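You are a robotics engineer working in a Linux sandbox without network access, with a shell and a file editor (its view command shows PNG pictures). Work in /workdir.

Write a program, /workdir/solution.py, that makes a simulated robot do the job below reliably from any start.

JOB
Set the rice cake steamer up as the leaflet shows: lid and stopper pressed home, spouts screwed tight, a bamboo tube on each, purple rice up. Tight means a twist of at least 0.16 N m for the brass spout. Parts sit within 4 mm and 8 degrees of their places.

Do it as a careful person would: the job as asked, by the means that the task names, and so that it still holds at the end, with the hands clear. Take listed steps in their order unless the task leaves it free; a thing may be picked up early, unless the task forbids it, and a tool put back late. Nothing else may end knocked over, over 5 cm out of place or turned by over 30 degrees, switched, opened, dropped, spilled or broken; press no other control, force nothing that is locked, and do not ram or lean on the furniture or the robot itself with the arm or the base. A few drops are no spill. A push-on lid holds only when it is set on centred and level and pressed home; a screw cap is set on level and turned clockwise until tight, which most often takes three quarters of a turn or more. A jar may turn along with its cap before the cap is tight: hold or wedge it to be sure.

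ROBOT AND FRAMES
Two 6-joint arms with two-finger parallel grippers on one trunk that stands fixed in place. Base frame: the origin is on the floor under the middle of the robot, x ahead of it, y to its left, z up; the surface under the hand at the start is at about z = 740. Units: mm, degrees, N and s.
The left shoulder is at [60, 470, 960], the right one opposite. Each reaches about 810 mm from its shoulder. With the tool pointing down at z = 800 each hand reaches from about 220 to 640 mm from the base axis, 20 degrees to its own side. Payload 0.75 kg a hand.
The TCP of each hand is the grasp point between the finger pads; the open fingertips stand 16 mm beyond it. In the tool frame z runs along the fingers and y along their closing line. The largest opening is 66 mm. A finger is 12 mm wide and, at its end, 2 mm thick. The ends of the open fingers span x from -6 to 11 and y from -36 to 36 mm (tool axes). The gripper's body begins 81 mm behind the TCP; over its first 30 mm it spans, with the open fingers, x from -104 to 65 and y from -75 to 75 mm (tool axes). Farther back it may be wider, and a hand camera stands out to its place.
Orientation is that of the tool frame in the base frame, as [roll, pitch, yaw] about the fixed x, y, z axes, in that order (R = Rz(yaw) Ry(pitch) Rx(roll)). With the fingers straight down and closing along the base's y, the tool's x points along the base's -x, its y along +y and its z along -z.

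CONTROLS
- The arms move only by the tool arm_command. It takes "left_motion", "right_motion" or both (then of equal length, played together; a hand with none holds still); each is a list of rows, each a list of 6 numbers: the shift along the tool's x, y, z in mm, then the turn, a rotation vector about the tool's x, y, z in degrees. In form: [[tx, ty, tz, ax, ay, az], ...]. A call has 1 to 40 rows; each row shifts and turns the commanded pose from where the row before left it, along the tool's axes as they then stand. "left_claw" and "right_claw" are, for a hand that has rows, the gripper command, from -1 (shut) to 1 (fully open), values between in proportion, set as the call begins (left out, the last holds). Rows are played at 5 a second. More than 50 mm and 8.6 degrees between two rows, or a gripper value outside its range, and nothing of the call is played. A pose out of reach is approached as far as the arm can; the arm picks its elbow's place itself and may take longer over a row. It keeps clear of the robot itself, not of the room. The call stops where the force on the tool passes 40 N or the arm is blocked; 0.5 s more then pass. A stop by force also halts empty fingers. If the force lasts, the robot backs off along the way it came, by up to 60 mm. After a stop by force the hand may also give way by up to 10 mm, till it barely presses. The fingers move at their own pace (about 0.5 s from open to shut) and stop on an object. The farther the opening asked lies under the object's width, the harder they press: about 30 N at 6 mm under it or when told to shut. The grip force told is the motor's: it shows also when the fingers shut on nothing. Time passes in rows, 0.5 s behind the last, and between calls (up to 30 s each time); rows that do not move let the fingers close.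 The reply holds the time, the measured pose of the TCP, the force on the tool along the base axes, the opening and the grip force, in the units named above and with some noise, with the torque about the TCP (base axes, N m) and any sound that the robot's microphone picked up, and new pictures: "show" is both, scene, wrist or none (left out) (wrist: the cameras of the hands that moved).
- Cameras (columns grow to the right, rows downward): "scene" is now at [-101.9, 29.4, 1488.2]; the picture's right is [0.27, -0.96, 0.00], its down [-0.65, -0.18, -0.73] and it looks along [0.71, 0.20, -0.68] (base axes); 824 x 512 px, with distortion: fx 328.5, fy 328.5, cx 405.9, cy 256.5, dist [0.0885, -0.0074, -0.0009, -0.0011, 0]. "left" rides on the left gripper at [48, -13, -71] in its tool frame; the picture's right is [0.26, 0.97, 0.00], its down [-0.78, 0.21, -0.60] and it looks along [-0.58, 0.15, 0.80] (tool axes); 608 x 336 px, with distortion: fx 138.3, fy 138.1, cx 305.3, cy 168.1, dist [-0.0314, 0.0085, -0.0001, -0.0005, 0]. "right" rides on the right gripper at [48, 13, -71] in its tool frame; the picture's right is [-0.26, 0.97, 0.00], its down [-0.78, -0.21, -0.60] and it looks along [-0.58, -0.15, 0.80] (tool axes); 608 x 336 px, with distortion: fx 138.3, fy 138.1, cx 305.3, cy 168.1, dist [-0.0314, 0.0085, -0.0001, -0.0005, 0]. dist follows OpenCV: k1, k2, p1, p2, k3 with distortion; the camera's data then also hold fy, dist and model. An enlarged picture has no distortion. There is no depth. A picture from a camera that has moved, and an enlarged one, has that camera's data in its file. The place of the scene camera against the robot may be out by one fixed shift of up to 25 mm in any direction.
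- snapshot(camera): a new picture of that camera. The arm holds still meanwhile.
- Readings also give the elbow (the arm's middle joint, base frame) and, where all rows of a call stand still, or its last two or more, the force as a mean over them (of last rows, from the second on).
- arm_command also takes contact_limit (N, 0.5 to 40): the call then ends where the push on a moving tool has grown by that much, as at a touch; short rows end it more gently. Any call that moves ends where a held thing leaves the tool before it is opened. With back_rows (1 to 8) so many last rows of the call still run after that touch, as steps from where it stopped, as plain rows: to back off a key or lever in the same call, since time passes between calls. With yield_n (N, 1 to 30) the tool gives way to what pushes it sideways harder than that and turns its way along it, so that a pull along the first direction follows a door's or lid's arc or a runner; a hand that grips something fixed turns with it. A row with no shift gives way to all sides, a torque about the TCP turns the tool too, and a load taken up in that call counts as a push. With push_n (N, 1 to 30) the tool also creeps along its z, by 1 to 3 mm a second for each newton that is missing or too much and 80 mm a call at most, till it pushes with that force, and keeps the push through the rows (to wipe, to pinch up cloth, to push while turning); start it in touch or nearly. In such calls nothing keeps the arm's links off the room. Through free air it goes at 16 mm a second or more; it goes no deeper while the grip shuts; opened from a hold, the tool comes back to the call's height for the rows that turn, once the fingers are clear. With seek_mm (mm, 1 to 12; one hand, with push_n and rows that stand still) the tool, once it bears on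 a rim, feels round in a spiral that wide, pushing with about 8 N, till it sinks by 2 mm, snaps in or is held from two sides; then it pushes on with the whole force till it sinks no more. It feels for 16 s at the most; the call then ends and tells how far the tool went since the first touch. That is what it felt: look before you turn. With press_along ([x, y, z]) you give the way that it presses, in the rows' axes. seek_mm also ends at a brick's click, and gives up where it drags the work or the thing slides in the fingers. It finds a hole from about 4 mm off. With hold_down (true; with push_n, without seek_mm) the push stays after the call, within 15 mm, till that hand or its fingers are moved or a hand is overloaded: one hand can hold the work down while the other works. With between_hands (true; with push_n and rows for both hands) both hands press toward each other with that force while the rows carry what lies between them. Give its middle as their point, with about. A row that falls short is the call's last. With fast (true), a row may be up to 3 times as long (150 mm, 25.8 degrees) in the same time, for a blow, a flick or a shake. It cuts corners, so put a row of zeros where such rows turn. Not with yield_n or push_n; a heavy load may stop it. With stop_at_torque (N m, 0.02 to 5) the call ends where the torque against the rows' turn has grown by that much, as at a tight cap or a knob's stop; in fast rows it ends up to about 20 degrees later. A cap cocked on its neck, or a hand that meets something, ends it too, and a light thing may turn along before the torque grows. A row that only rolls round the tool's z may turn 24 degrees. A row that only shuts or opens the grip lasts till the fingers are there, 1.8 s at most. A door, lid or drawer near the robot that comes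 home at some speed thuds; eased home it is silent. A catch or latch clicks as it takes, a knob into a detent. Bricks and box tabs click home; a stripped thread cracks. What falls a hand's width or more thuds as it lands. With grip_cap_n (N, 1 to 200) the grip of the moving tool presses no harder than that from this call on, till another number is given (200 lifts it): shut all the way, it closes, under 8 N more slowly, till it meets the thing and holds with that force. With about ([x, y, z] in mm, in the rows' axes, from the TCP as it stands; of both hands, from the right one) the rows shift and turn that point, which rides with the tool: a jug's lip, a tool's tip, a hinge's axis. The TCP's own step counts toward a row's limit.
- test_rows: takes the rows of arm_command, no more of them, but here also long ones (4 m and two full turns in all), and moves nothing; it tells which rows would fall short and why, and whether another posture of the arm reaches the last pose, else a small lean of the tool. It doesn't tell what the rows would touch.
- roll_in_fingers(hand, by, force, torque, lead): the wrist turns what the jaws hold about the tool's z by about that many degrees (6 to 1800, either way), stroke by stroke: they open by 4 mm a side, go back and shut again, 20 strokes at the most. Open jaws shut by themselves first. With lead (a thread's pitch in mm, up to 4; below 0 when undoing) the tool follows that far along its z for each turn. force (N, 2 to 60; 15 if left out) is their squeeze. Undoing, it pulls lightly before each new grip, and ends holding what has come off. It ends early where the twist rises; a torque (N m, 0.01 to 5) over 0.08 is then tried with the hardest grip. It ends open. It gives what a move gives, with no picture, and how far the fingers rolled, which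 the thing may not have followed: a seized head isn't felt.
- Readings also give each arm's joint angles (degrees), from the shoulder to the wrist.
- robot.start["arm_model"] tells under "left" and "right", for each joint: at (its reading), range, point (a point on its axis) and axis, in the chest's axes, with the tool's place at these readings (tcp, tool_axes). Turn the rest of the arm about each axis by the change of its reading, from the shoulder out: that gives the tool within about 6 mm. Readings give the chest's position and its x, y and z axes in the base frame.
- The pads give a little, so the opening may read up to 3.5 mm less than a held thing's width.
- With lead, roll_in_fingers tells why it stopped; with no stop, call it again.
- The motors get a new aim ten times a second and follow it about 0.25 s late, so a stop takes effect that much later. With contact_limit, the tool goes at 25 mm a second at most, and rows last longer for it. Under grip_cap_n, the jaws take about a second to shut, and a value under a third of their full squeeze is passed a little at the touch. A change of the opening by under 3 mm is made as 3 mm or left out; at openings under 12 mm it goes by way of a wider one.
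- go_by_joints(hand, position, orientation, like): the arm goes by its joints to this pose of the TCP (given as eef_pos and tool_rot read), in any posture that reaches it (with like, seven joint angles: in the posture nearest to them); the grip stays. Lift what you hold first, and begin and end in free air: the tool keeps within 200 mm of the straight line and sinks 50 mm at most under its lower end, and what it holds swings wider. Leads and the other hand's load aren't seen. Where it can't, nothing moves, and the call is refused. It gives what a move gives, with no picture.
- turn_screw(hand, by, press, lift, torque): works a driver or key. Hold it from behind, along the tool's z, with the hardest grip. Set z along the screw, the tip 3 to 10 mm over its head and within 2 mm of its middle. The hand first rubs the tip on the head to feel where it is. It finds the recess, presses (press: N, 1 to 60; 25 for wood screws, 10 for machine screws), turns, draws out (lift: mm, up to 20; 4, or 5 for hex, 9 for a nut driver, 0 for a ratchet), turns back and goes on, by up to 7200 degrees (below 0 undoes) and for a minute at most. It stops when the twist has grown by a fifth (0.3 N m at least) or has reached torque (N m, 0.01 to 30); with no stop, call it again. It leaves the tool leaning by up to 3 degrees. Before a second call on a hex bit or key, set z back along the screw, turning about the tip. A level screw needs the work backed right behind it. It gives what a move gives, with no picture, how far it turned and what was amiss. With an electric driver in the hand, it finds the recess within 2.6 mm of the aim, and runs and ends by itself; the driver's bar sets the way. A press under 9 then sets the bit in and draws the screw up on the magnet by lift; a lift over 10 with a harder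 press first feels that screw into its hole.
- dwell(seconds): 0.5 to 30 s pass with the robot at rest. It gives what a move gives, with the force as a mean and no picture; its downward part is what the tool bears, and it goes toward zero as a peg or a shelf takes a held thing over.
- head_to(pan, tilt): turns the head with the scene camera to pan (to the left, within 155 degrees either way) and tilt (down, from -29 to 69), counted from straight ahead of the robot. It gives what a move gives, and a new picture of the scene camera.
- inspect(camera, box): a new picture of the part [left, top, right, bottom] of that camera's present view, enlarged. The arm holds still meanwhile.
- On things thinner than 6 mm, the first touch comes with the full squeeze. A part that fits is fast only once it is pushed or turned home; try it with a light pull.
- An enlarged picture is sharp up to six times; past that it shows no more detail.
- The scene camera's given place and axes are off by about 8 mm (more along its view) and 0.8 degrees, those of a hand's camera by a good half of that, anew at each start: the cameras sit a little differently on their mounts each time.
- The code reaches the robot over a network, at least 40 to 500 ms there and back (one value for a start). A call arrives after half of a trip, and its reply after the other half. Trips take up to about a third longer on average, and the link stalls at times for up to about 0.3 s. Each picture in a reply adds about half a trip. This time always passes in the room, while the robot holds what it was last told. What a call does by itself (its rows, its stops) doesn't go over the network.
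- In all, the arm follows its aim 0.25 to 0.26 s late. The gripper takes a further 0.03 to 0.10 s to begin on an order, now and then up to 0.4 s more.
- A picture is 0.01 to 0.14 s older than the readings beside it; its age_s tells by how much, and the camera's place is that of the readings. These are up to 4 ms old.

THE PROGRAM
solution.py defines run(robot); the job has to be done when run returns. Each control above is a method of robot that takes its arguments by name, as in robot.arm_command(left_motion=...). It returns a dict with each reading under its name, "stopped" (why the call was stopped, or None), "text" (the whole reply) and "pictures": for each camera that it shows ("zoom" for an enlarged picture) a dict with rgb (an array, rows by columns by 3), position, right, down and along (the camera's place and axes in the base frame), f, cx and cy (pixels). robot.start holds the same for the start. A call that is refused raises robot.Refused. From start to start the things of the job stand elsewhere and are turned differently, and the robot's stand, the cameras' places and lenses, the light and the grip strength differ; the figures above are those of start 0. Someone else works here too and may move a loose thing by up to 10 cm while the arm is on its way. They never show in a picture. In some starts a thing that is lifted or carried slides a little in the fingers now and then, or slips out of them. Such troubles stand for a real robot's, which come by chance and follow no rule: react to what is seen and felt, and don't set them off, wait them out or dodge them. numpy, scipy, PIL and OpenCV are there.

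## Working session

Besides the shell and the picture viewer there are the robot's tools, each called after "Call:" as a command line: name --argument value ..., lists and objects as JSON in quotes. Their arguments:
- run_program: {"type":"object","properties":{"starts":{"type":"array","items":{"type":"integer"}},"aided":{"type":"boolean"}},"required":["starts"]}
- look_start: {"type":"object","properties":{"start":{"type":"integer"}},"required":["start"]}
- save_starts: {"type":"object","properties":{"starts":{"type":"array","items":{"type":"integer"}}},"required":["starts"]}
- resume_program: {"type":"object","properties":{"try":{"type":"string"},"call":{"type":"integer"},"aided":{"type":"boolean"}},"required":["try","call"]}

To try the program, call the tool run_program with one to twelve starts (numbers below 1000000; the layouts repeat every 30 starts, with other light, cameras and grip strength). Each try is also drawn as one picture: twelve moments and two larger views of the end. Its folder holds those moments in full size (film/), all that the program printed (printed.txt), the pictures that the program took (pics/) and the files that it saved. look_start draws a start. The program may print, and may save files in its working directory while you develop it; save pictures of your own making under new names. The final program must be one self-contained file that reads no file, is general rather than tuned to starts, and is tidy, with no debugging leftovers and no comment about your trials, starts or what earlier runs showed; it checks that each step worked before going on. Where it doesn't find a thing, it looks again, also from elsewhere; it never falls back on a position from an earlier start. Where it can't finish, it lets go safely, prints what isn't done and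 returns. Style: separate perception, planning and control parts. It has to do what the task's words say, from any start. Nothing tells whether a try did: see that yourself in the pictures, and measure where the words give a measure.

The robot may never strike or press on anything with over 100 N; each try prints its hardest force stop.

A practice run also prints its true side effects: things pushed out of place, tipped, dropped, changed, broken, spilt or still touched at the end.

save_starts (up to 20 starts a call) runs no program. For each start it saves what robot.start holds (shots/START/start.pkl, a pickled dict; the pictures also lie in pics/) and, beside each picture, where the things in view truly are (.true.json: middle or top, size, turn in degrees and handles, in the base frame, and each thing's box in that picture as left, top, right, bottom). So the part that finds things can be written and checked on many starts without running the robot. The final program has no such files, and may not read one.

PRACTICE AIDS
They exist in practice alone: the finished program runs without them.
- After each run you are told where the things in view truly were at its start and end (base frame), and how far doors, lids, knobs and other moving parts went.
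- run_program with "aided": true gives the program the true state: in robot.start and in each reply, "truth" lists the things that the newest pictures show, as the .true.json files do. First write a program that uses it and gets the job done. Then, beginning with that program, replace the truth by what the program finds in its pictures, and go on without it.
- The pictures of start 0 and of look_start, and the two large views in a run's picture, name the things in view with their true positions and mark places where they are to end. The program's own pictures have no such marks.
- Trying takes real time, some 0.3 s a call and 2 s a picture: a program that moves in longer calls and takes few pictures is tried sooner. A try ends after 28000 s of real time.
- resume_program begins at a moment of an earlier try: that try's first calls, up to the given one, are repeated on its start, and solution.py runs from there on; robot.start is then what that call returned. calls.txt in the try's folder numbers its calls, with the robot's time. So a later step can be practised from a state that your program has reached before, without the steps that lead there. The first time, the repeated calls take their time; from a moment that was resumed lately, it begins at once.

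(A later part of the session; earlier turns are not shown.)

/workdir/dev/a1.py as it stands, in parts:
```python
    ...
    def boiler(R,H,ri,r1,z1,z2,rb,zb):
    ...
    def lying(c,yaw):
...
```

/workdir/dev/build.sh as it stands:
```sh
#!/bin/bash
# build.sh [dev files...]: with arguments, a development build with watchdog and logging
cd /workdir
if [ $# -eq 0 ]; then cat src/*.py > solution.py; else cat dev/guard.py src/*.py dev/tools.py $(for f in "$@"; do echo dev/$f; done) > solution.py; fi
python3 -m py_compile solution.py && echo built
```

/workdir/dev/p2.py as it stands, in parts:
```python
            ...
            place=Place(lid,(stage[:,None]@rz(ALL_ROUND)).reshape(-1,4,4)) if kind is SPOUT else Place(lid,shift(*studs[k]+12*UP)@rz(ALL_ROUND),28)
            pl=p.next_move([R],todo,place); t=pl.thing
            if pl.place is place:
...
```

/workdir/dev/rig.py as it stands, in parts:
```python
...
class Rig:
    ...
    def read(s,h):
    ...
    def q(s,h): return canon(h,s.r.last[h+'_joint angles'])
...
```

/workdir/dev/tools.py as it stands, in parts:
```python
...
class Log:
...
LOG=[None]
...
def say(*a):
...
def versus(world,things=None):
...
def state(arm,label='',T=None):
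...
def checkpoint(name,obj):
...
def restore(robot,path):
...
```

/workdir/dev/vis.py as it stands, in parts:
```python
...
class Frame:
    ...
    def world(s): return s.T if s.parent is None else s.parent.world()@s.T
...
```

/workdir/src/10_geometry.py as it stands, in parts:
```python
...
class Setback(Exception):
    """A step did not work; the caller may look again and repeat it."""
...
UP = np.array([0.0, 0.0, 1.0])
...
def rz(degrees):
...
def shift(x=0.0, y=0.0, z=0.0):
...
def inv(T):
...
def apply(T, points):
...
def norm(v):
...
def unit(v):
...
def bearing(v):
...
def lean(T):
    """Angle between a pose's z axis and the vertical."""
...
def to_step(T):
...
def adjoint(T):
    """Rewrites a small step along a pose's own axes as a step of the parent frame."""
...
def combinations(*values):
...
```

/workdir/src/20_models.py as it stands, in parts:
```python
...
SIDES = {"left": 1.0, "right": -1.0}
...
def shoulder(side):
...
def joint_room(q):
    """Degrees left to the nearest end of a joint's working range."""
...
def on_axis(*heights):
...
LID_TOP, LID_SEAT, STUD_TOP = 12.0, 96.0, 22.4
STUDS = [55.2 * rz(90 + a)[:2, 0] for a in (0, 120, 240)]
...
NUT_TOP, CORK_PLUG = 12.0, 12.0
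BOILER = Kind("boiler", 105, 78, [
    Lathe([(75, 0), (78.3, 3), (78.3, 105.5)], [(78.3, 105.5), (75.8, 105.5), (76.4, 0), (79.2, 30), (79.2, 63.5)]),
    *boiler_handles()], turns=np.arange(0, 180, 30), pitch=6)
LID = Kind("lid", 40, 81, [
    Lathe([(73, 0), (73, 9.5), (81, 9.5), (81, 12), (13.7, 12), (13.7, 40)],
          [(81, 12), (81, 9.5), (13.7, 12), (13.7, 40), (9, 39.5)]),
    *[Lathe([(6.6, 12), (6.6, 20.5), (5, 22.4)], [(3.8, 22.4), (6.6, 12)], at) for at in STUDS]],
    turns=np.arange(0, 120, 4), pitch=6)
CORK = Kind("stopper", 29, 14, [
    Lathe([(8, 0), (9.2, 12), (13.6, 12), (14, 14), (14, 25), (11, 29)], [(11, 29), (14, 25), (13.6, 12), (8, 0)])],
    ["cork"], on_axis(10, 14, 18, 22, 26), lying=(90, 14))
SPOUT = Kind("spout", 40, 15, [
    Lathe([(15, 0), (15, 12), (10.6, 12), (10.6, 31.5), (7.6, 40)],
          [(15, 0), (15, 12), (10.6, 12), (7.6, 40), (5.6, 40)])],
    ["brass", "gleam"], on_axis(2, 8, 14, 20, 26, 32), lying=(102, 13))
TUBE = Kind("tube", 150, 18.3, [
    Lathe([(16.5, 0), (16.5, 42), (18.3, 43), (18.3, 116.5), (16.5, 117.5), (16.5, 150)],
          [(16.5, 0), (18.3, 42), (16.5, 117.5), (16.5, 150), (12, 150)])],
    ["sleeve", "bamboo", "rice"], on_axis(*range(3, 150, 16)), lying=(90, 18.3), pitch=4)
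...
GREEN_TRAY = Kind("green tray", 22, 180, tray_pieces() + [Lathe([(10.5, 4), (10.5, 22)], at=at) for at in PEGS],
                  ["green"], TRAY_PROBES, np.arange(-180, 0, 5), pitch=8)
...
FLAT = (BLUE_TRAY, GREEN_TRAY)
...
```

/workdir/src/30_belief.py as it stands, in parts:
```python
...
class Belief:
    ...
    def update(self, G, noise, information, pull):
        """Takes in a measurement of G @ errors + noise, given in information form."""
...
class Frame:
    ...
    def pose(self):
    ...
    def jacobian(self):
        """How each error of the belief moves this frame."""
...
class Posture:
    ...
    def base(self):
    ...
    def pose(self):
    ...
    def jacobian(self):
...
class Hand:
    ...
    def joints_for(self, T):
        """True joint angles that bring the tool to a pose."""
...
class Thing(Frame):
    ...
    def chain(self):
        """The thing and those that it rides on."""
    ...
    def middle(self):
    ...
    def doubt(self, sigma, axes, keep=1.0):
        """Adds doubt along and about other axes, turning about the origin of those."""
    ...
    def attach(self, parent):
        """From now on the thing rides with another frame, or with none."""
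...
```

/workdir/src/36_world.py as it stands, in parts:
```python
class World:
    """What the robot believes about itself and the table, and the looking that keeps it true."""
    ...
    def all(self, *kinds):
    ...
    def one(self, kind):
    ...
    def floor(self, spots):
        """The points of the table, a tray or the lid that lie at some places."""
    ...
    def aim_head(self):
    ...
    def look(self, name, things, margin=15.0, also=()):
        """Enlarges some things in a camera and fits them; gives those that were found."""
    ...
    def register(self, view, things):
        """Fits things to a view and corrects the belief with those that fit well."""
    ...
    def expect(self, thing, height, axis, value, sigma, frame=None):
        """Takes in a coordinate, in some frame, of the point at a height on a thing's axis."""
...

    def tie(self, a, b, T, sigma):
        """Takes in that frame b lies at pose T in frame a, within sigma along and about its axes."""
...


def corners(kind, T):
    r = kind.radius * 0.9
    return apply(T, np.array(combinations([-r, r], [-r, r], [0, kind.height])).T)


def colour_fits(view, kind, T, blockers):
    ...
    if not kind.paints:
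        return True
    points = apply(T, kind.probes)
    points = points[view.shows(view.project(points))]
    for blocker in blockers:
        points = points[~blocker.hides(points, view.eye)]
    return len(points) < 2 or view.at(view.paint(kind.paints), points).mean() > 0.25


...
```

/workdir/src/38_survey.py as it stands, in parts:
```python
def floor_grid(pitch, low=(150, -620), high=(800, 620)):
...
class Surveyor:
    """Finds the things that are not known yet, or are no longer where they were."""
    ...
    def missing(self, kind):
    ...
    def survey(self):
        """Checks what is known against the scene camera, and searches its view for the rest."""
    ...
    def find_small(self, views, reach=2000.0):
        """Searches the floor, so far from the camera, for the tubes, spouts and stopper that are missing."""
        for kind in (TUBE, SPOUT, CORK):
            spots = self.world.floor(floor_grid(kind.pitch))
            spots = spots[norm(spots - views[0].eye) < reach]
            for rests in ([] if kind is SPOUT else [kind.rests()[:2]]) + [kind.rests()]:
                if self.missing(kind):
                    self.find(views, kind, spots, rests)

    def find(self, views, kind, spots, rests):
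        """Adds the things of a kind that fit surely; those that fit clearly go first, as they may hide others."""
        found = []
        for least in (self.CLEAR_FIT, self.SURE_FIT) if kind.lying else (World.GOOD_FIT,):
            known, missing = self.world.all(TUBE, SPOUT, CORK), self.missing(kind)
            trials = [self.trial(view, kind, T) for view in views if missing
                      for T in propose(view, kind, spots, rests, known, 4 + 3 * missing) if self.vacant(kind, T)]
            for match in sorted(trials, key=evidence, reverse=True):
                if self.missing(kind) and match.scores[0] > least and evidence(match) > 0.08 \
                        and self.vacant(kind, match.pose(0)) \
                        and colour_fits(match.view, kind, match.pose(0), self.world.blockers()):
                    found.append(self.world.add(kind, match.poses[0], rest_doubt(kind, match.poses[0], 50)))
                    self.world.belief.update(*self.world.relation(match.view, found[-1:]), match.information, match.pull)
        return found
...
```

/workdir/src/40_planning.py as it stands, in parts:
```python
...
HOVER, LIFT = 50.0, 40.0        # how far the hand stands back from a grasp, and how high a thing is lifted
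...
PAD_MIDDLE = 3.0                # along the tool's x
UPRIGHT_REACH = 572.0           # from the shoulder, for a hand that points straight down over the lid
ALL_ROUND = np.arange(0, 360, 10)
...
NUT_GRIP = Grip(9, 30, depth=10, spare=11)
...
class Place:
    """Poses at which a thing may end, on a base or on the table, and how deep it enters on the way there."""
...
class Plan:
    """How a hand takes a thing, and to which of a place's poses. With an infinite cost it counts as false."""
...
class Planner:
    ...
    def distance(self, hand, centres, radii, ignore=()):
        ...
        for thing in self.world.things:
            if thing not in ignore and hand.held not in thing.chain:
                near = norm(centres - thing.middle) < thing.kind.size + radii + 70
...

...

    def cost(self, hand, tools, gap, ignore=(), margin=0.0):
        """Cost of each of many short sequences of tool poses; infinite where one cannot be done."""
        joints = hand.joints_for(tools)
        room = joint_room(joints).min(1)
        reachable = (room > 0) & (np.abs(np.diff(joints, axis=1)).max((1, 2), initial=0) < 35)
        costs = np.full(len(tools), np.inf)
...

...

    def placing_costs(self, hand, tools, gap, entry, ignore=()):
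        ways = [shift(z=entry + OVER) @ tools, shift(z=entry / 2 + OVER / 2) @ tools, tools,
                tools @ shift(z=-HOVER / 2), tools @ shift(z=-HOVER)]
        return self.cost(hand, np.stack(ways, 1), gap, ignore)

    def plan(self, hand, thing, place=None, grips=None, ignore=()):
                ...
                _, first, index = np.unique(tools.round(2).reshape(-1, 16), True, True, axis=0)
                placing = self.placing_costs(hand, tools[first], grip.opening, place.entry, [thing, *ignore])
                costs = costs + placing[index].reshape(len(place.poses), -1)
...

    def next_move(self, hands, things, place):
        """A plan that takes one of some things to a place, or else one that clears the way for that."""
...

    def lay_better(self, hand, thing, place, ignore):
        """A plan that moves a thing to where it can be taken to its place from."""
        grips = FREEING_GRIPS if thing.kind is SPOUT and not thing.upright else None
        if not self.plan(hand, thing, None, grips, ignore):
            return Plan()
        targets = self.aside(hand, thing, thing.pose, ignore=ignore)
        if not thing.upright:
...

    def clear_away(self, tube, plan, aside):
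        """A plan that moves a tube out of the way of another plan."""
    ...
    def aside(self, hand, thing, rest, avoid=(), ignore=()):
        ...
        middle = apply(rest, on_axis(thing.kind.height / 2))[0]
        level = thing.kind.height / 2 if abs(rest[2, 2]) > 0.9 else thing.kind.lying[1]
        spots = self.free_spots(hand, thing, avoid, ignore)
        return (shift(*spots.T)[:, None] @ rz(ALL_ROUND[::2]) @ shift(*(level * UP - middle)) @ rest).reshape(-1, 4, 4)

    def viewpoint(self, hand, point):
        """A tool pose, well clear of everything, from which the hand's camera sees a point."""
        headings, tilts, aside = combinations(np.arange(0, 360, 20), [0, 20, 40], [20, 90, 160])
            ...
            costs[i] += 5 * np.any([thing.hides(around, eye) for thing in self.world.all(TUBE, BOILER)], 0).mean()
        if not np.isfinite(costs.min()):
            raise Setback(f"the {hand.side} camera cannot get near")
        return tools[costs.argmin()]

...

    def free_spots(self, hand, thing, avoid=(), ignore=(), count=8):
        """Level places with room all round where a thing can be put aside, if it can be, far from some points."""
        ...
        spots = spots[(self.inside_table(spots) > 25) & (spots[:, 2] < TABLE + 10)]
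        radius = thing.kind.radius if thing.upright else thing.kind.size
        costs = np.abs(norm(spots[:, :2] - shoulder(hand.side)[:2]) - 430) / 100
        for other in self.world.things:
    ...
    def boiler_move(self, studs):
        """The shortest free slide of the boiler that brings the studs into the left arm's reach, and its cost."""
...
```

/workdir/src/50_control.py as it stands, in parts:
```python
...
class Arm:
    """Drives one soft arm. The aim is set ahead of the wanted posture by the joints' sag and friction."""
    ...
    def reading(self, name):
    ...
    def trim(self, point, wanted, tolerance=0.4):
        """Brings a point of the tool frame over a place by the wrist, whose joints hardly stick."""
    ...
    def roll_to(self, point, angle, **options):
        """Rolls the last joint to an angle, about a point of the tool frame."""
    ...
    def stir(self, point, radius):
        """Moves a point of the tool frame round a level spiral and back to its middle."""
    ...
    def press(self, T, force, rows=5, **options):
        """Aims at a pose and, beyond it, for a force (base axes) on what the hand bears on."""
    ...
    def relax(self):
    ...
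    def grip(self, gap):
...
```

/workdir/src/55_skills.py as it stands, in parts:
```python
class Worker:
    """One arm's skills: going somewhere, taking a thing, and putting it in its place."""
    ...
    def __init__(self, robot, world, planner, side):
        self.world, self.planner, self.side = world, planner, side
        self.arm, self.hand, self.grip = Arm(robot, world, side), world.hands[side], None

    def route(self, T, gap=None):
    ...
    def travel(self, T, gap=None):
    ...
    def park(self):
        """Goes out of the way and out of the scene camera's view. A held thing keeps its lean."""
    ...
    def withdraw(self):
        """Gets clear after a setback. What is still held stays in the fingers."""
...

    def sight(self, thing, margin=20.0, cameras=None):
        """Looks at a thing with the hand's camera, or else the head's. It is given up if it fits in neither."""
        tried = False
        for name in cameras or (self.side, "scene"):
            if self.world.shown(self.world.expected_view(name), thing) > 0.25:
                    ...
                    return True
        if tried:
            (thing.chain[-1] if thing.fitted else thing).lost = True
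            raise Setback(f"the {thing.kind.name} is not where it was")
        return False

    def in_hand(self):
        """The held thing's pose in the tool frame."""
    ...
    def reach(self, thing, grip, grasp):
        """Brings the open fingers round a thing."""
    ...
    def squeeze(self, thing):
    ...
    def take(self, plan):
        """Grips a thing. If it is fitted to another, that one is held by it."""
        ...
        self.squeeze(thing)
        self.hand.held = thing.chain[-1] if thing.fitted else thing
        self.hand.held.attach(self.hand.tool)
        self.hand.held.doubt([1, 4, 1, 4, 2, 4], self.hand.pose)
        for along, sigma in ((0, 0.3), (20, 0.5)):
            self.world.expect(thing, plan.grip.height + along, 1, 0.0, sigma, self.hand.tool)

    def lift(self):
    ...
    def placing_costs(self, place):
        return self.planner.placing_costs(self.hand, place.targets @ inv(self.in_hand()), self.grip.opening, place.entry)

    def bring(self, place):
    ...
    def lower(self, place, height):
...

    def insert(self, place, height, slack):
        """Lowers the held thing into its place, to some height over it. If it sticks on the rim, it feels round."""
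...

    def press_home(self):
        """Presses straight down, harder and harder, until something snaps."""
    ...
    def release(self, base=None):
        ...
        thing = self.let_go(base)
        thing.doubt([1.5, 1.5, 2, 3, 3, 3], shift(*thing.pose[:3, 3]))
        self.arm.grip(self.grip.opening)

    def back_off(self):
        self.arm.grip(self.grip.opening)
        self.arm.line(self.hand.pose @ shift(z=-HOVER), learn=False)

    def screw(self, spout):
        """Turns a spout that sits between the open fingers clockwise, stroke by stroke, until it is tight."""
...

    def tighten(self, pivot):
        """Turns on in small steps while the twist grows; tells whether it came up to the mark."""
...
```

```bash
cd /workdir; export OMP_NUM_THREADS=1; cp -r src /tmp/src_bak
(timeout 1500 python3 dev/p2.py $(for s in 1 2; do for a in 31 94 125 157 188 253 284 315 347 378; do echo $a:$s; done; done) > /tmp/scr.txt 2>&1 &); sleep 3
cat > src/60_job.py <<'E'


# ============================================================================= job

class Job:
    """The leaflet's steps in their order. What to do next is always read off the belief."""
    MOST_STEPS, MOST_SETBACKS = 80, 20

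    def __init__(self, robot):
        self.robot, self.world = robot, World(robot)
        self.surveyor, self.planner = Surveyor(self.world), Planner(self.world)
        self.workers = {side: Worker(robot, self.world, self.planner, side) for side in SIDES}
        self.unsure, self.inspected, self.calibrated = True, False, False

    def run(self):
        setbacks = 0
        for _ in range(self.MOST_STEPS):
            try:
                if self.unsure:
                    self.take_stock()
                if self.advance():
                    self.inspected, self.planner.variety = False, 0.0
                elif self.inspected:
                    print("The steamer is set up.")
                    return
                else:
                    self.unsure = True
            except (Setback, self.robot.Refused) as problem:
                print("Setback:", problem)
                setbacks, self.unsure = setbacks + 1, True
                self.planner.variety = min(self.planner.variety + 1.0, 4.0)
                if setbacks > self.MOST_SETBACKS:
                    break
        self.give_up()

    def advance(self):
        """Does the next step; tells whether there was one."""
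        lid = self.world.one(LID)
        if not lid.fitted:
            self.close_lid(lid, self.world.one(BOILER))
            return True
        studs = sorted(STUDS, key=lambda stud: -norm(apply(lid.pose, [[*stud, 0]])[0] - shoulder("right")))
        sockets = [Place(lid, shift(*stud, LID_TOP) @ rz(ALL_ROUND), STUD_TOP - LID_TOP) for stud in studs]
        open_sockets = [socket for socket in sockets if not getattr(self.seated(SPOUT, socket, 8), "fitted", False)]
        if open_sockets:
            if not self.pull_closer(lid, open_sockets):
                self.fit_spout(lid, min(open_sockets, key=lambda socket: self.seated(SPOUT, socket, 8) is None))
            return True
        if not self.world.one(CORK).fitted:
            self.fit_stopper(lid, self.world.one(CORK))
            return True
        nozzles = [Place(lid, shift(z=NUT_TOP) @ socket.poses, SPOUT.height - NUT_TOP) for socket in sockets]
        tubes = [self.seated(TUBE, nozzle, 3.5) for nozzle in nozzles]
        for tube in self.world.all(TUBE):
            tube.fitted = tube in tubes
            tube.attach(lid) if tube.fitted else None
        if None in tubes:
            self.fit_tube(nozzles[tubes.index(None)])
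        return None in tubes

    def seated(self, kind, place, height):
        """The thing of a kind that stands at a place, at most so high over it."""
        for thing in self.world.all(kind):
            offset = place.offset(thing)
            if norm(offset[:2]) < 4 and -6 < offset[2] < height and lean(thing.pose) < 8 and not self.holder(thing):
                return thing
        return None

    def holder(self, thing):
        return next((worker for worker in self.workers.values() if worker.hand.held is thing), None)

    def loose(self, kind):
        things = [thing for thing in self.world.all(kind) if not thing.fitted]
        if not things:
            raise Setback(f"a {kind.name} is not to be seen")
        return things

    def use(self, side):
        """One arm works at a time; the other keeps out of the way."""
        self.workers["left" if side == "right" else "right"].park()
        return self.workers[side]

    def take_stock(self):
        """Clears the view, checks all that is known and searches for what is not."""
        for worker in self.workers.values():
            worker.withdraw()
        if self.world.head is None:
            self.world.aim_head()
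        self.surveyor.survey()
        if not self.calibrated:
            self.use("right").calibrate([self.world.one(GREEN_TRAY), self.world.one(BOILER)])
            self.use("left").calibrate([self.world.one(BOILER), self.world.one(LID)])
            self.calibrated = True
        for point in self.surveyor.hiding_places():
            side = "left" if point[1] > 0 else "right"
            if any(self.surveyor.missing(kind) for kind in (TUBE, SPOUT, CORK)) and not self.workers[side].hand.held:
                self.surveyor.find_small(self.use(side).peer(point), 450)
        self.unsure, self.inspected = False, True

    def bring(self, things, place, sides, grips=None):
        """Gets one of some things over a place, clearing the way first where need be.
        Gives the worker that holds it and the chosen pose of the place."""
        for side, worker in self.workers.items():
            if worker.hand.held in things and np.isfinite(worker.placing_costs(place).min()):
                return worker, self.use(side).bring(place)
            if worker.hand.held is not None:
                self.use(side).put_aside()
        for side in sides:
            worker = self.use(side)
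            for _ in range(6):
                plan = self.planner.next_move(worker.hand, things, place, grips)
                if not plan:
                    break
                worker.take(plan)
                worker.lift()
                if plan.place is place:
                    return worker, worker.bring(place)
                worker.set_down(worker.bring(plan.place))
        raise Setback(f"there is no way to take the {things[0].kind.name}")

    def close_lid(self, lid, boiler):
        """Puts the lid on as drawn, with a stud square to the handles, and presses it home."""
        studs = np.c_[STUDS, np.zeros(3)]
        turn = min((0, 60), key=lambda a: self.planner.boiler_move(apply(boiler.pose @ rz(a), studs))[1])
        rim = Place(boiler, shift(z=LID_SEAT) @ rz(turn + np.arange(0, 360, 120)), BOILER.height - LID_SEAT)
        worker, rim = self.bring([lid], rim, ("left", "right"))
        worker.push_fit(rim)

    def pull_closer(self, lid, sockets):
        """Slides the boiler nearer if the hand could not stand upright over a stud; tells whether it did."""
        studs = np.array([socket.targets[0, :3, 3] for socket in sockets])
        if norm((studs - shoulder("left"))[:, :2]).max() < UPRIGHT_REACH + 4:
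            return False
        move = self.planner.boiler_move(studs)[0]
        if norm(move) < 10:
            return False
        for side, worker in self.workers.items():
            if worker.hand.held is not None:
                self.use(side).put_aside()
        worker = self.use("left")
        plan = self.planner.plan(worker.hand, lid, Place(None, shift(*move)[None] @ lid.pose))
        if not plan:
            raise Setback("the boiler is out of reach")
        worker.take(plan)
        worker.drag(move)
        worker.back_off()
        worker.sight(lid, 30)
        return True

    def fit_spout(self, lid, socket):
        """Screws a spout onto a stud. Only the left hand can stand upright over the studs,
        so the right one first sets the spout down on the lid, between them."""
        left, spout = self.workers["left"], self.seated(SPOUT, socket, 8)
        if spout is not None:
            plan = self.planner.plan(self.use("left").hand, spout, None, [NUT_GRIP])
            if not plan:
                raise Setback("the spout on its stud is out of reach")
            left.reach(spout, NUT_GRIP, plan.grasp)
        else:
            ready = [spout for spout in self.loose(SPOUT) if self.ready(spout, socket)]
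            if not ready:
                gaps = rz([30, 150, 270]) @ shift(52, 0, LID_TOP)
                gaps = gaps[norm((lid.pose @ gaps)[:, :2, 3] - shoulder("left")[:2]) < UPRIGHT_REACH + 6]
                place = Place(lid, (gaps[:, None] @ rz(ALL_ROUND)).reshape(-1, 4, 4))
                worker, place = self.bring(self.loose(SPOUT), place, ("right", "left"))
                worker.set_down(place)
                self.use("left")
                return
            socket = self.bring(ready, socket, ("left",), [NUT_GRIP])[1]
            left.insert(socket, 5, 2.5)
            spout = left.release(lid)
        left.screw(spout, socket)

    def ready(self, spout, socket):
        """Whether the left hand has a spout by its nut, or can take it so."""
        left = self.workers["left"]
        if self.holder(spout):
            return self.holder(spout) is left and left.grip is NUT_GRIP
        return spout.upright and bool(self.planner.plan(left.hand, spout, socket, [NUT_GRIP]))

    def fit_stopper(self, lid, cork):
        neck = Place(lid, shift(z=LID.height - CORK_PLUG) @ rz(ALL_ROUND), CORK_PLUG)
        worker, neck = self.bring([cork], neck, ("left", "right"))
        worker.push_fit(neck)

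    def fit_tube(self, nozzle):
        worker, nozzle = self.bring(self.loose(TUBE), nozzle, ("right", "left"))
        worker.insert(nozzle, 0.0, 3.0)
        tube = worker.release(nozzle.base)
        worker.back_off()
        worker.sight(tube)

    def give_up(self):
        """Puts down what is held, clears the hands, and tells what is not done."""
        for worker in self.workers.values():
            for action in (worker.withdraw, worker.put_aside, worker.park):
                try:
                    action()
                except (Setback, self.robot.Refused) as problem:
                    print("Setback:", problem)
        for kind in (LID, SPOUT, CORK, TUBE):
            fitted = sum(thing.fitted for thing in self.world.known if thing.kind is kind)
            if fitted < Surveyor.CENSUS[kind]:
                print(f"Not done: {kind.name}, {fitted} of {Surveyor.CENSUS[kind]} fitted.")


def run(robot):
    Job(robot).run()
E
python3 - <<'E'
p='/workdir/src/40_planning.py'; s=open(p).read()
old=s[s.index('    def next_move('):s.index('    def lay_better(')]
new='''    def next_move(self, hand, things, place, grips=None):
        """A plan that takes one of some things to a place, or else one that clears the way for that."""
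        tubes = [tube for tube in self.world.all(TUBE) if not tube.fitted and tube not in things]
        for count in range(len(tubes) + 1):
            options = []
            for aside in itertools.combinations(tubes, count):
                plan = min(self.plan(hand, thing, place, grips, aside) for thing in things) \\
                    or min(self.lay_better(hand, thing, place, aside) for thing in things)
                options += [(plan, aside)] if plan else []
            for plan, aside in sorted(options, key=lambda option: option[0].cost + 5 * (option[0].place is not place)):
                move = min(self.clear_away(tube, plan, aside) for tube in aside) if aside else plan
                if move:
                    return move
        return Plan()

'''
s=s.replace(old,new)
s=s.replace('''        if not self.plan(hand, thing, None, grips, ignore):
            return Plan()
''','''        if thing.kind is LID or not self.plan(hand, thing, None, grips, ignore):
            return Plan()
''')
s=s.replace('''    def cost(self, hand, tools, gap, ignore=(), margin=0.0):
        """Cost of each of many short sequences of tool poses; infinite where one cannot be done."""
        joints = hand.joints_for(tools)
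        room = joint_room(joints).min(1)
''','''    def cost(self, hand, tools, gap, ignore=(), margin=0.0):
        """Cost of each of many short sequences of tool poses; infinite where one cannot be done."""
        joints = hand.joints_for(tools)
        room = joint_room(joints).min(1) - min(margin, 0)
''')
s=s.replace("def placing_costs(self, hand, tools, gap, entry, ignore=()):","def placing_costs(self, hand, tools, gap, entry, ignore=(), margin=0.0):")
s=s.replace('''                tools @ shift(z=-HOVER / 2), tools @ shift(z=-HOVER)]
        return self.cost(hand, np.stack(ways, 1), gap, ignore)''','''                tools @ shift(z=-HOVER / 2), tools @ shift(z=-HOVER)]
        return self.cost(hand, np.stack(ways, 1), gap, ignore, margin)''')
s=s.replace('''        if not np.isfinite(costs.min()):
            raise Setback(f"the {hand.side} camera cannot get near")
        return tools[costs.argmin()]''','''        return tools[costs.argmin()] if np.isfinite(costs.min()) else None''')
s=s.replace('"""A tool pose, well clear of everything, from which the hand\'s camera sees a point."""','"""A tool pose, well clear of everything, from which the hand\'s camera sees a point; or None."""')
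s=s.replace('''        level = thing.kind.height / 2 if abs(rest[2, 2]) > 0.9 else thing.kind.lying[1]
        spots = self.free_spots(hand, thing, avoid, ignore)
''','''        standing = abs(rest[2, 2]) > 0.9 or thing.kind.lying is None
        level = thing.kind.height / 2 if standing else thing.kind.lying[1]
        spots = self.free_spots(hand, thing, thing.kind.radius if standing else thing.kind.size, avoid, ignore)
''')
s=s.replace("def free_spots(self, hand, thing, avoid=(), ignore=(), count=8):","def free_spots(self, hand, thing, radius, avoid, ignore, count=8):")
s=s.replace("        radius = thing.kind.radius if thing.upright else thing.kind.size\n","")
s=s.replace("if thing not in ignore and hand.held not in thing.chain:","if not any(link is hand.held or link in ignore for link in thing.chain):")
s=s.replace("placing = self.placing_costs(hand, tools[first], grip.opening, place.entry, [thing, *ignore])","moved = [thing.chain[-1] if thing.fitted else thing, *ignore]\n                placing = self.placing_costs(hand, tools[first], grip.opening, place.entry, moved)")
open(p,'w').write(s)

p='/workdir/src/36_world.py'; s=open(p).read()
old=s[s.index('    def tie('):s.index('\n\ndef corners')]
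new='''    def seat(self, thing, place):
        """Takes in that a thing is fitted at a place, however it is turned there."""
        thing.attach(place.base)
        thing.fitted = True
        T = shift(*place.poses[0, :3, 3]) @ rz(bearing(thing.T[:3, 0]))
        G = adjoint(inv(thing.pose)) @ (thing.jacobian() - place.base.jacobian())
        information = np.diag([8.0, 8.0, 4.0, 8.0, 8.0, 0.0])
        self.belief.update(G, 0.0, information, information @ to_step(inv(thing.T) @ T))
'''
s=s.replace(old,new); open(p,'w').write(s)

p='/workdir/src/38_survey.py'; s=open(p).read()
s=s.replace('''            spots = self.world.floor(floor_grid(kind.pitch))
            spots = spots[norm(spots - views[0].eye) < reach]
            for rests in ([] if kind is SPOUT else [kind.rests()[:2]]) + [kind.rests()]:
                if self.missing(kind):
                    self.find(views, kind, spots, rests)
''','''            spots = self.world.floor(floor_grid(kind.pitch))
            for perch in self.perches(kind):
                spots = np.vstack([spots[norm(spots - perch) > 25], perch])
            for rests in ([] if kind is SPOUT else [kind.rests()[:2]]) + [kind.rests()]:
                if self.missing(kind) and views:
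                    self.find(views, kind, spots[norm(spots - views[0].eye) < reach], rests)

    def perches(self, kind):
        """Where on the shut lid a kind of thing may sit."""
        points = {CORK: [[0, 0, LID.height - CORK_PLUG + 2]], SPOUT: np.c_[STUDS, [LID_TOP + 4] * 3],
                  TUBE: np.c_[STUDS, [LID_TOP + NUT_TOP] * 3]}[kind]
        return [point for lid in self.world.all(LID) if lid.fitted for point in apply(lid.pose, points)]

    def hiding_places(self):
        """Points worth a look from elsewhere: first those behind tall things, then all over the table."""
        spots = [thing.middle[:2] + unit(thing.middle - self.world.head.pose[:3, 3])[:2] * (thing.kind.radius + 90)
                 for thing in self.world.all(TUBE) + self.world.all(BOILER) if not thing.fitted]
        return self.world.floor(np.vstack([*spots, floor_grid(220, (380, -440), (700, 450))]))
''')
open(p,'w').write(s)

p='/workdir/src/55_skills.py'; s=open(p).read()
s=s.replace('''        self.arm, self.hand, self.grip = Arm(robot, world, side), world.hands[side], None
''','''        self.arm, self.hand = Arm(robot, world, side), world.hands[side]
        self.grip, self.origin = None, None     # the last grip, and the pose at which its thing was taken
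''')
s=s.replace('''    def sight(self, thing, margin=20.0, cameras=None):''','''    def calibrate(self, things):
        """Learns how the arm and its camera truly stand from its own fingers and from views of some things."""
        self.world.look(self.side, [self.hand.fingers], 10)
        for thing in things:
            self.peer(thing.middle, 400)

    def peer(self, point, margin=130.0):
        """Takes the hand's camera to where it sees a point well; gives the views that it got."""
        T = self.planner.viewpoint(self.hand, point)
        if T is None:
            return []
        self.travel(T)
        view = self.world.view(self.side, point[None], margin)
        self.world.register(view, self.world.all(BOILER, LID, SPOUT, CORK, TUBE, *FLAT))
        return [view]

    def sight(self, thing, margin=20.0):''')
s=s.replace('for name in cameras or (self.side, "scene"):','for name in (self.side, "scene"):')
s=s.replace('''                    return True
        if tried:
            (thing.chain[-1] if thing.fitted else thing).lost = True
            raise Setback(f"the {thing.kind.name} is not where it was")
        return False
''','''                    return
        if tried:
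            (thing.chain[-1] if thing.fitted else thing).lost = True
            raise Setback(f"the {thing.kind.name} is not where it was")
''')
s=s.replace('''        self.hand.held = thing.chain[-1] if thing.fitted else thing
''','''        self.hand.held, self.origin = thing.chain[-1] if thing.fitted else thing, thing.pose
''')
s=s.replace('''        for along, sigma in ((0, 0.3), (20, 0.5)):
            self.world.expect(thing, plan.grip.height + along, 1, 0.0, sigma, self.hand.tool)
''','''        for height, sigma in ((self.grip.height, 0.3), (self.grip.height + 20, 0.5)):
            across = apply(inv(self.grip.tool), on_axis(height))[0, 1]
            self.world.expect(thing, height, 1, across, sigma, self.hand.tool)
''')
s=s.replace('''        return self.planner.placing_costs(self.hand, place.targets @ inv(self.in_hand()), self.grip.opening, place.entry)
''','''        tools = place.targets @ inv(self.in_hand())
        return self.planner.placing_costs(self.hand, tools, self.grip.opening, place.entry, margin=-3)
''')
old=s[s.index('    def insert('):s.index('    def press_home(')]
new='''    def set_down(self, place):
        self.lower(place, -1)
        thing = self.release(place.base)
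        self.back_off()
        self.sight(thing)

    def put_aside(self):
        """Puts down what is held, in the way it rested before."""
        if self.hand.held is not None:
            targets = self.planner.aside(self.hand, self.hand.held, self.origin)
            self.set_down(self.bring(Place(None, targets if len(targets) else self.origin[None])))

    def insert(self, place, height, slack):
        """Lowers the held thing into its place, to some height over it. If it sticks on the rim, it feels round."""
        thing = self.hand.held
        self.lower(place, max(height, place.entry - 8))
        for radius in (3, 5, None):
            if height + 1 < place.offset(thing)[2] < place.entry - 4:
                self.lower(place, height)
            if place.offset(thing)[2] > height + slack:
                self.arm.press(shift(z=-2) @ self.hand.pose, -2 * UP, 2)
            if place.offset(thing)[2] <= height + slack:
                return
            if radius:
                self.arm.stir(self.in_hand()[:3, 3], radius)
        raise Setback(f"the {thing.kind.name} does not go in")

    def push_fit(self, place):
        """Inserts the held thing and presses it home."""
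        self.world.sounds.clear()
        self.insert(place, 3.0, 3.0)
        home = self.press_home()
        thing = self.release(place.base)
        if home:
            self.world.seat(thing, place)
        self.back_off()
        self.sight(thing)
        if not home:
            raise Setback(f"the {thing.kind.name} did not snap home")

'''
s=s.replace(old,new)
s=s.replace('''        thing.doubt([1.5, 1.5, 2, 3, 3, 3], shift(*thing.pose[:3, 3]))
        self.arm.grip(self.grip.opening)

    def back_off(self):
        self.arm.grip(self.grip.opening)
''','''        thing.doubt([1.5, 1.5, 2, 3, 3, 3], shift(*thing.pose[:3, 3]))
        self.arm.grip(self.grip.opening)
        return thing

    def back_off(self):
        if self.hand.gap < self.grip.opening - 3:
            self.arm.grip(self.grip.opening)
''')
old=s[s.index('    def screw('):s.index('    def tighten(')]
new='''    def screw(self, spout, socket):
        """Turns a spout that sits between the open fingers clockwise, stroke by stroke, until it is tight."""
        pivot = np.array([PAD_MIDDLE, 0, 10])
        for stroke in range(7):
            self.arm.roll_to(pivot, -self.STROKE)
            self.sight(spout, 45)
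            if norm(socket.offset(spout)[:2]) > 4 or socket.offset(spout)[2] > 9:
                raise Setback("the spout is not on its stud")
            self.arm.trim(pivot, spout.pose[:3, 3], 0.6)
            self.squeeze(spout)
            self.arm.press(self.hand.pose, -(4 + stroke) * UP, 2)
            tight = False
            for _ in range(4):
                if tight or not self.arm.roll_to(pivot, self.STROKE, stop_at_torque=0.08):
                    break
                tight = self.tighten(pivot)
            self.arm.relax()
            self.arm.grip(self.grip.opening)
            spout.doubt([0.3, 0.3, 1.5, 1, 1, 0], shift(*spout.middle))
            spout.chain[-1].doubt([1.5, 1.5, 0, 0, 0, 1], shift(*spout.middle))
            if tight:
                self.sight(spout, 45)
                self.world.seat(spout, socket)
                self.back_off()
                return
        raise Setback("the spout does not get tight")

'''
s=s.replace(old,new)
open(p,'w').write(s)
E
sed -i 's/pl=p.next_move(\[R\],todo,place); t=pl.thing/pl=p.next_move(R,todo,place); t=pl.thing\n            if not pl: raise Setback("no way")/' dev/p2.py
cat > dev/full.py <<'E'
def brief(w):
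    return ' '.join(f"{t.kind.name[:3]}{np.round(t.middle).astype(int).tolist()}l{lean(t.pose):.0f}{'F' if t.fitted else ''}".replace(' ','') for t in w.things)
def wrapm(cls,name,after=None,before=None):
    f=getattr(cls,name)
    def g(s,*a,**k):
        if before: before(s,*a,**k)
        r=f(s,*a,**k)
        if after: after(s,r,*a,**k)
        return r
    setattr(cls,name,g)
_print=print
def print(*a): _print(f'[{LOG[0].n}]',*a); say('PRINT',*a)
def off(s,place,thing=None): return np.round(place.offset(thing or s.hand.held),1)
wrapm(Job,'advance',before=lambda s: (say('STEP real %.0f'%(time.time()-T0),brief(s.world)),checkpoint('job',s)))
wrapm(Job,'take_stock',after=lambda s,r: say('STOCK',brief(s.world)))
wrapm(Worker,'take',before=lambda s,p: say('TAKE',s.side,p.thing.kind.name,p.thing.middle,f"cost {p.cost:.1f} pitch {180-lean(p.grip.tool):.0f} roll {int(p.grip.tool[2,0]>0)} h {p.grip.height} aux {p.place is not None and p.place.base is None}"),after=lambda s,r,p: say('TOOK gap',s.hand.gap))
wrapm(Worker,'check_hold',after=lambda s,r: (say('HOLD',np.round(apply(s.in_hand(),on_axis(s.grip.height))[0],1),'axis',np.round(s.in_hand()[:3,2],2)),versus(s.world,[s.hand.held])))
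wrapm(Worker,'bring',after=lambda s,r,p: say('BROUGHT',off(s,r),'lean %.1f'%lean(s.hand.held.pose),'q',np.round(s.hand.joints)))
wrapm(Worker,'lower',after=lambda s,r,p,h: say('LOWERED to',h,off(s,p),'F',s.arm.reading('force')))
wrapm(Worker,'insert',after=lambda s,r,p,*a: say('INSERTED',off(s,p)))
wrapm(Arm,'stir',after=lambda s,r,*a: state(s,'STIR'))
wrapm(Arm,'roll_to',after=lambda s,r,*a,**k: state(s,f'ROLL {s.hand.posture.q[5]:.1f} {bool(r)}'))
wrapm(Arm,'swivel',after=lambda s,r,p,rolls,*a,**k: len(rolls)==2 and state(s,f'TIGHTEN {s.hand.posture.q[5]:.1f} lag {s.aim[5]-s.hand.posture.q[5]:.2f}'))
wrapm(World,'seat',before=lambda s,t,p: (say('SEAT',t.kind.name,np.round(p.offset(t),1),'lean %.1f'%lean(t.pose)),versus(s,[t,p.base])))
wrapm(Worker,'sight',after=lambda s,r,t,*a: versus(s.world,[t]))
T0=time.time(); _sig.alarm(2400)
_run=run
def run(robot):
    LOG[0]=robot=Log(robot)
    try:
        if RESUME: job=restore(robot.r,RESUME); job.run()
        else: _run(robot)
    except Exception: say(traceback.format_exc()); raise
    say('END real %.0f'%(time.time()-T0))
RESUME=None
E
dev/build.sh full.py; sleep 120; cat /tmp/scr.txt
```

```text
built
31:1 Ms 16s
94:1 Ms 13s
125:1 Ms 16s
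157:1  12s
188:1 Ms 16s
253:1 Ms 9s
284:1 Mt Ms 23s
315:1 Ms 16s
```

```bash
cd /workdir; ls; wc -l src/* dev/*.py; cat /tmp/scr.txt | tail -40; ps aux | grep python | head
```

```text
__pycache__
dev
pics
runs
shots
solution.py
src
start0
viz
   111 src/10_geometry.py
   325 src/20_models.py
   203 src/30_belief.py
   187 src/32_edges.py
   160 src/36_world.py
   188 src/38_survey.py
   310 src/40_planning.py
   168 src/50_control.py
   280 src/55_skills.py
   208 src/60_job.py
    34 dev/a1.py
    33 dev/a2.py
    18 dev/a3.py
    10 dev/a4.py
    70 dev/a5.py
    19 dev/a6.py
    18 dev/a7.py
    14 dev/a8.py
    16 dev/a9.py
    15 dev/base.py
    26 dev/c1.py
    34 dev/d1.py
    75 dev/dv.py
    16 dev/e1.py
    49 dev/e2.py
    36 dev/e3.py
    23 dev/e4.py
    35 dev/full.py
     3 dev/guard.py
    51 dev/kin.py
    15 dev/mont.py
    41 dev/off.py
    34 dev/p1.py
    38 dev/p2.py
    65 dev/rig.py
    21 dev/shapes.py
    25 dev/t1.py
    10 dev/t2.py
    27 dev/t3.py
     7 dev/t4.py
    37 dev/t6.py
    12 dev/t7.py
    82 dev/tools.py
   123 dev/vis.py
  3272 total
31:1 Ms 16s
94:1 Ms 13s
125:1 Ms 16s
157:1  12s
188:1 Ms 16s
253:1 Ms 9s
284:1 Mt Ms 23s
315:1 Ms 16s
347:1 Ms 11s
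378:1 Mt FAIL no way to take the spout [ 659. -210.  753.] -45 20s
agent     4033  0.0  0.0   7696  3268 ?        S    00:50   0:00 timeout 1500 python3 dev/p2.py 31:1 94:1 125:1 157:1 188:1 253:1 284:1 315:1 347:1 378:1 31:2 94:2 125:2 157:2 188:2 253:2 284:2 315:2 347:2 378:2
agent     4172  0.0  0.0   4320  2656 ?        S    00:52   0:00 grep python
```

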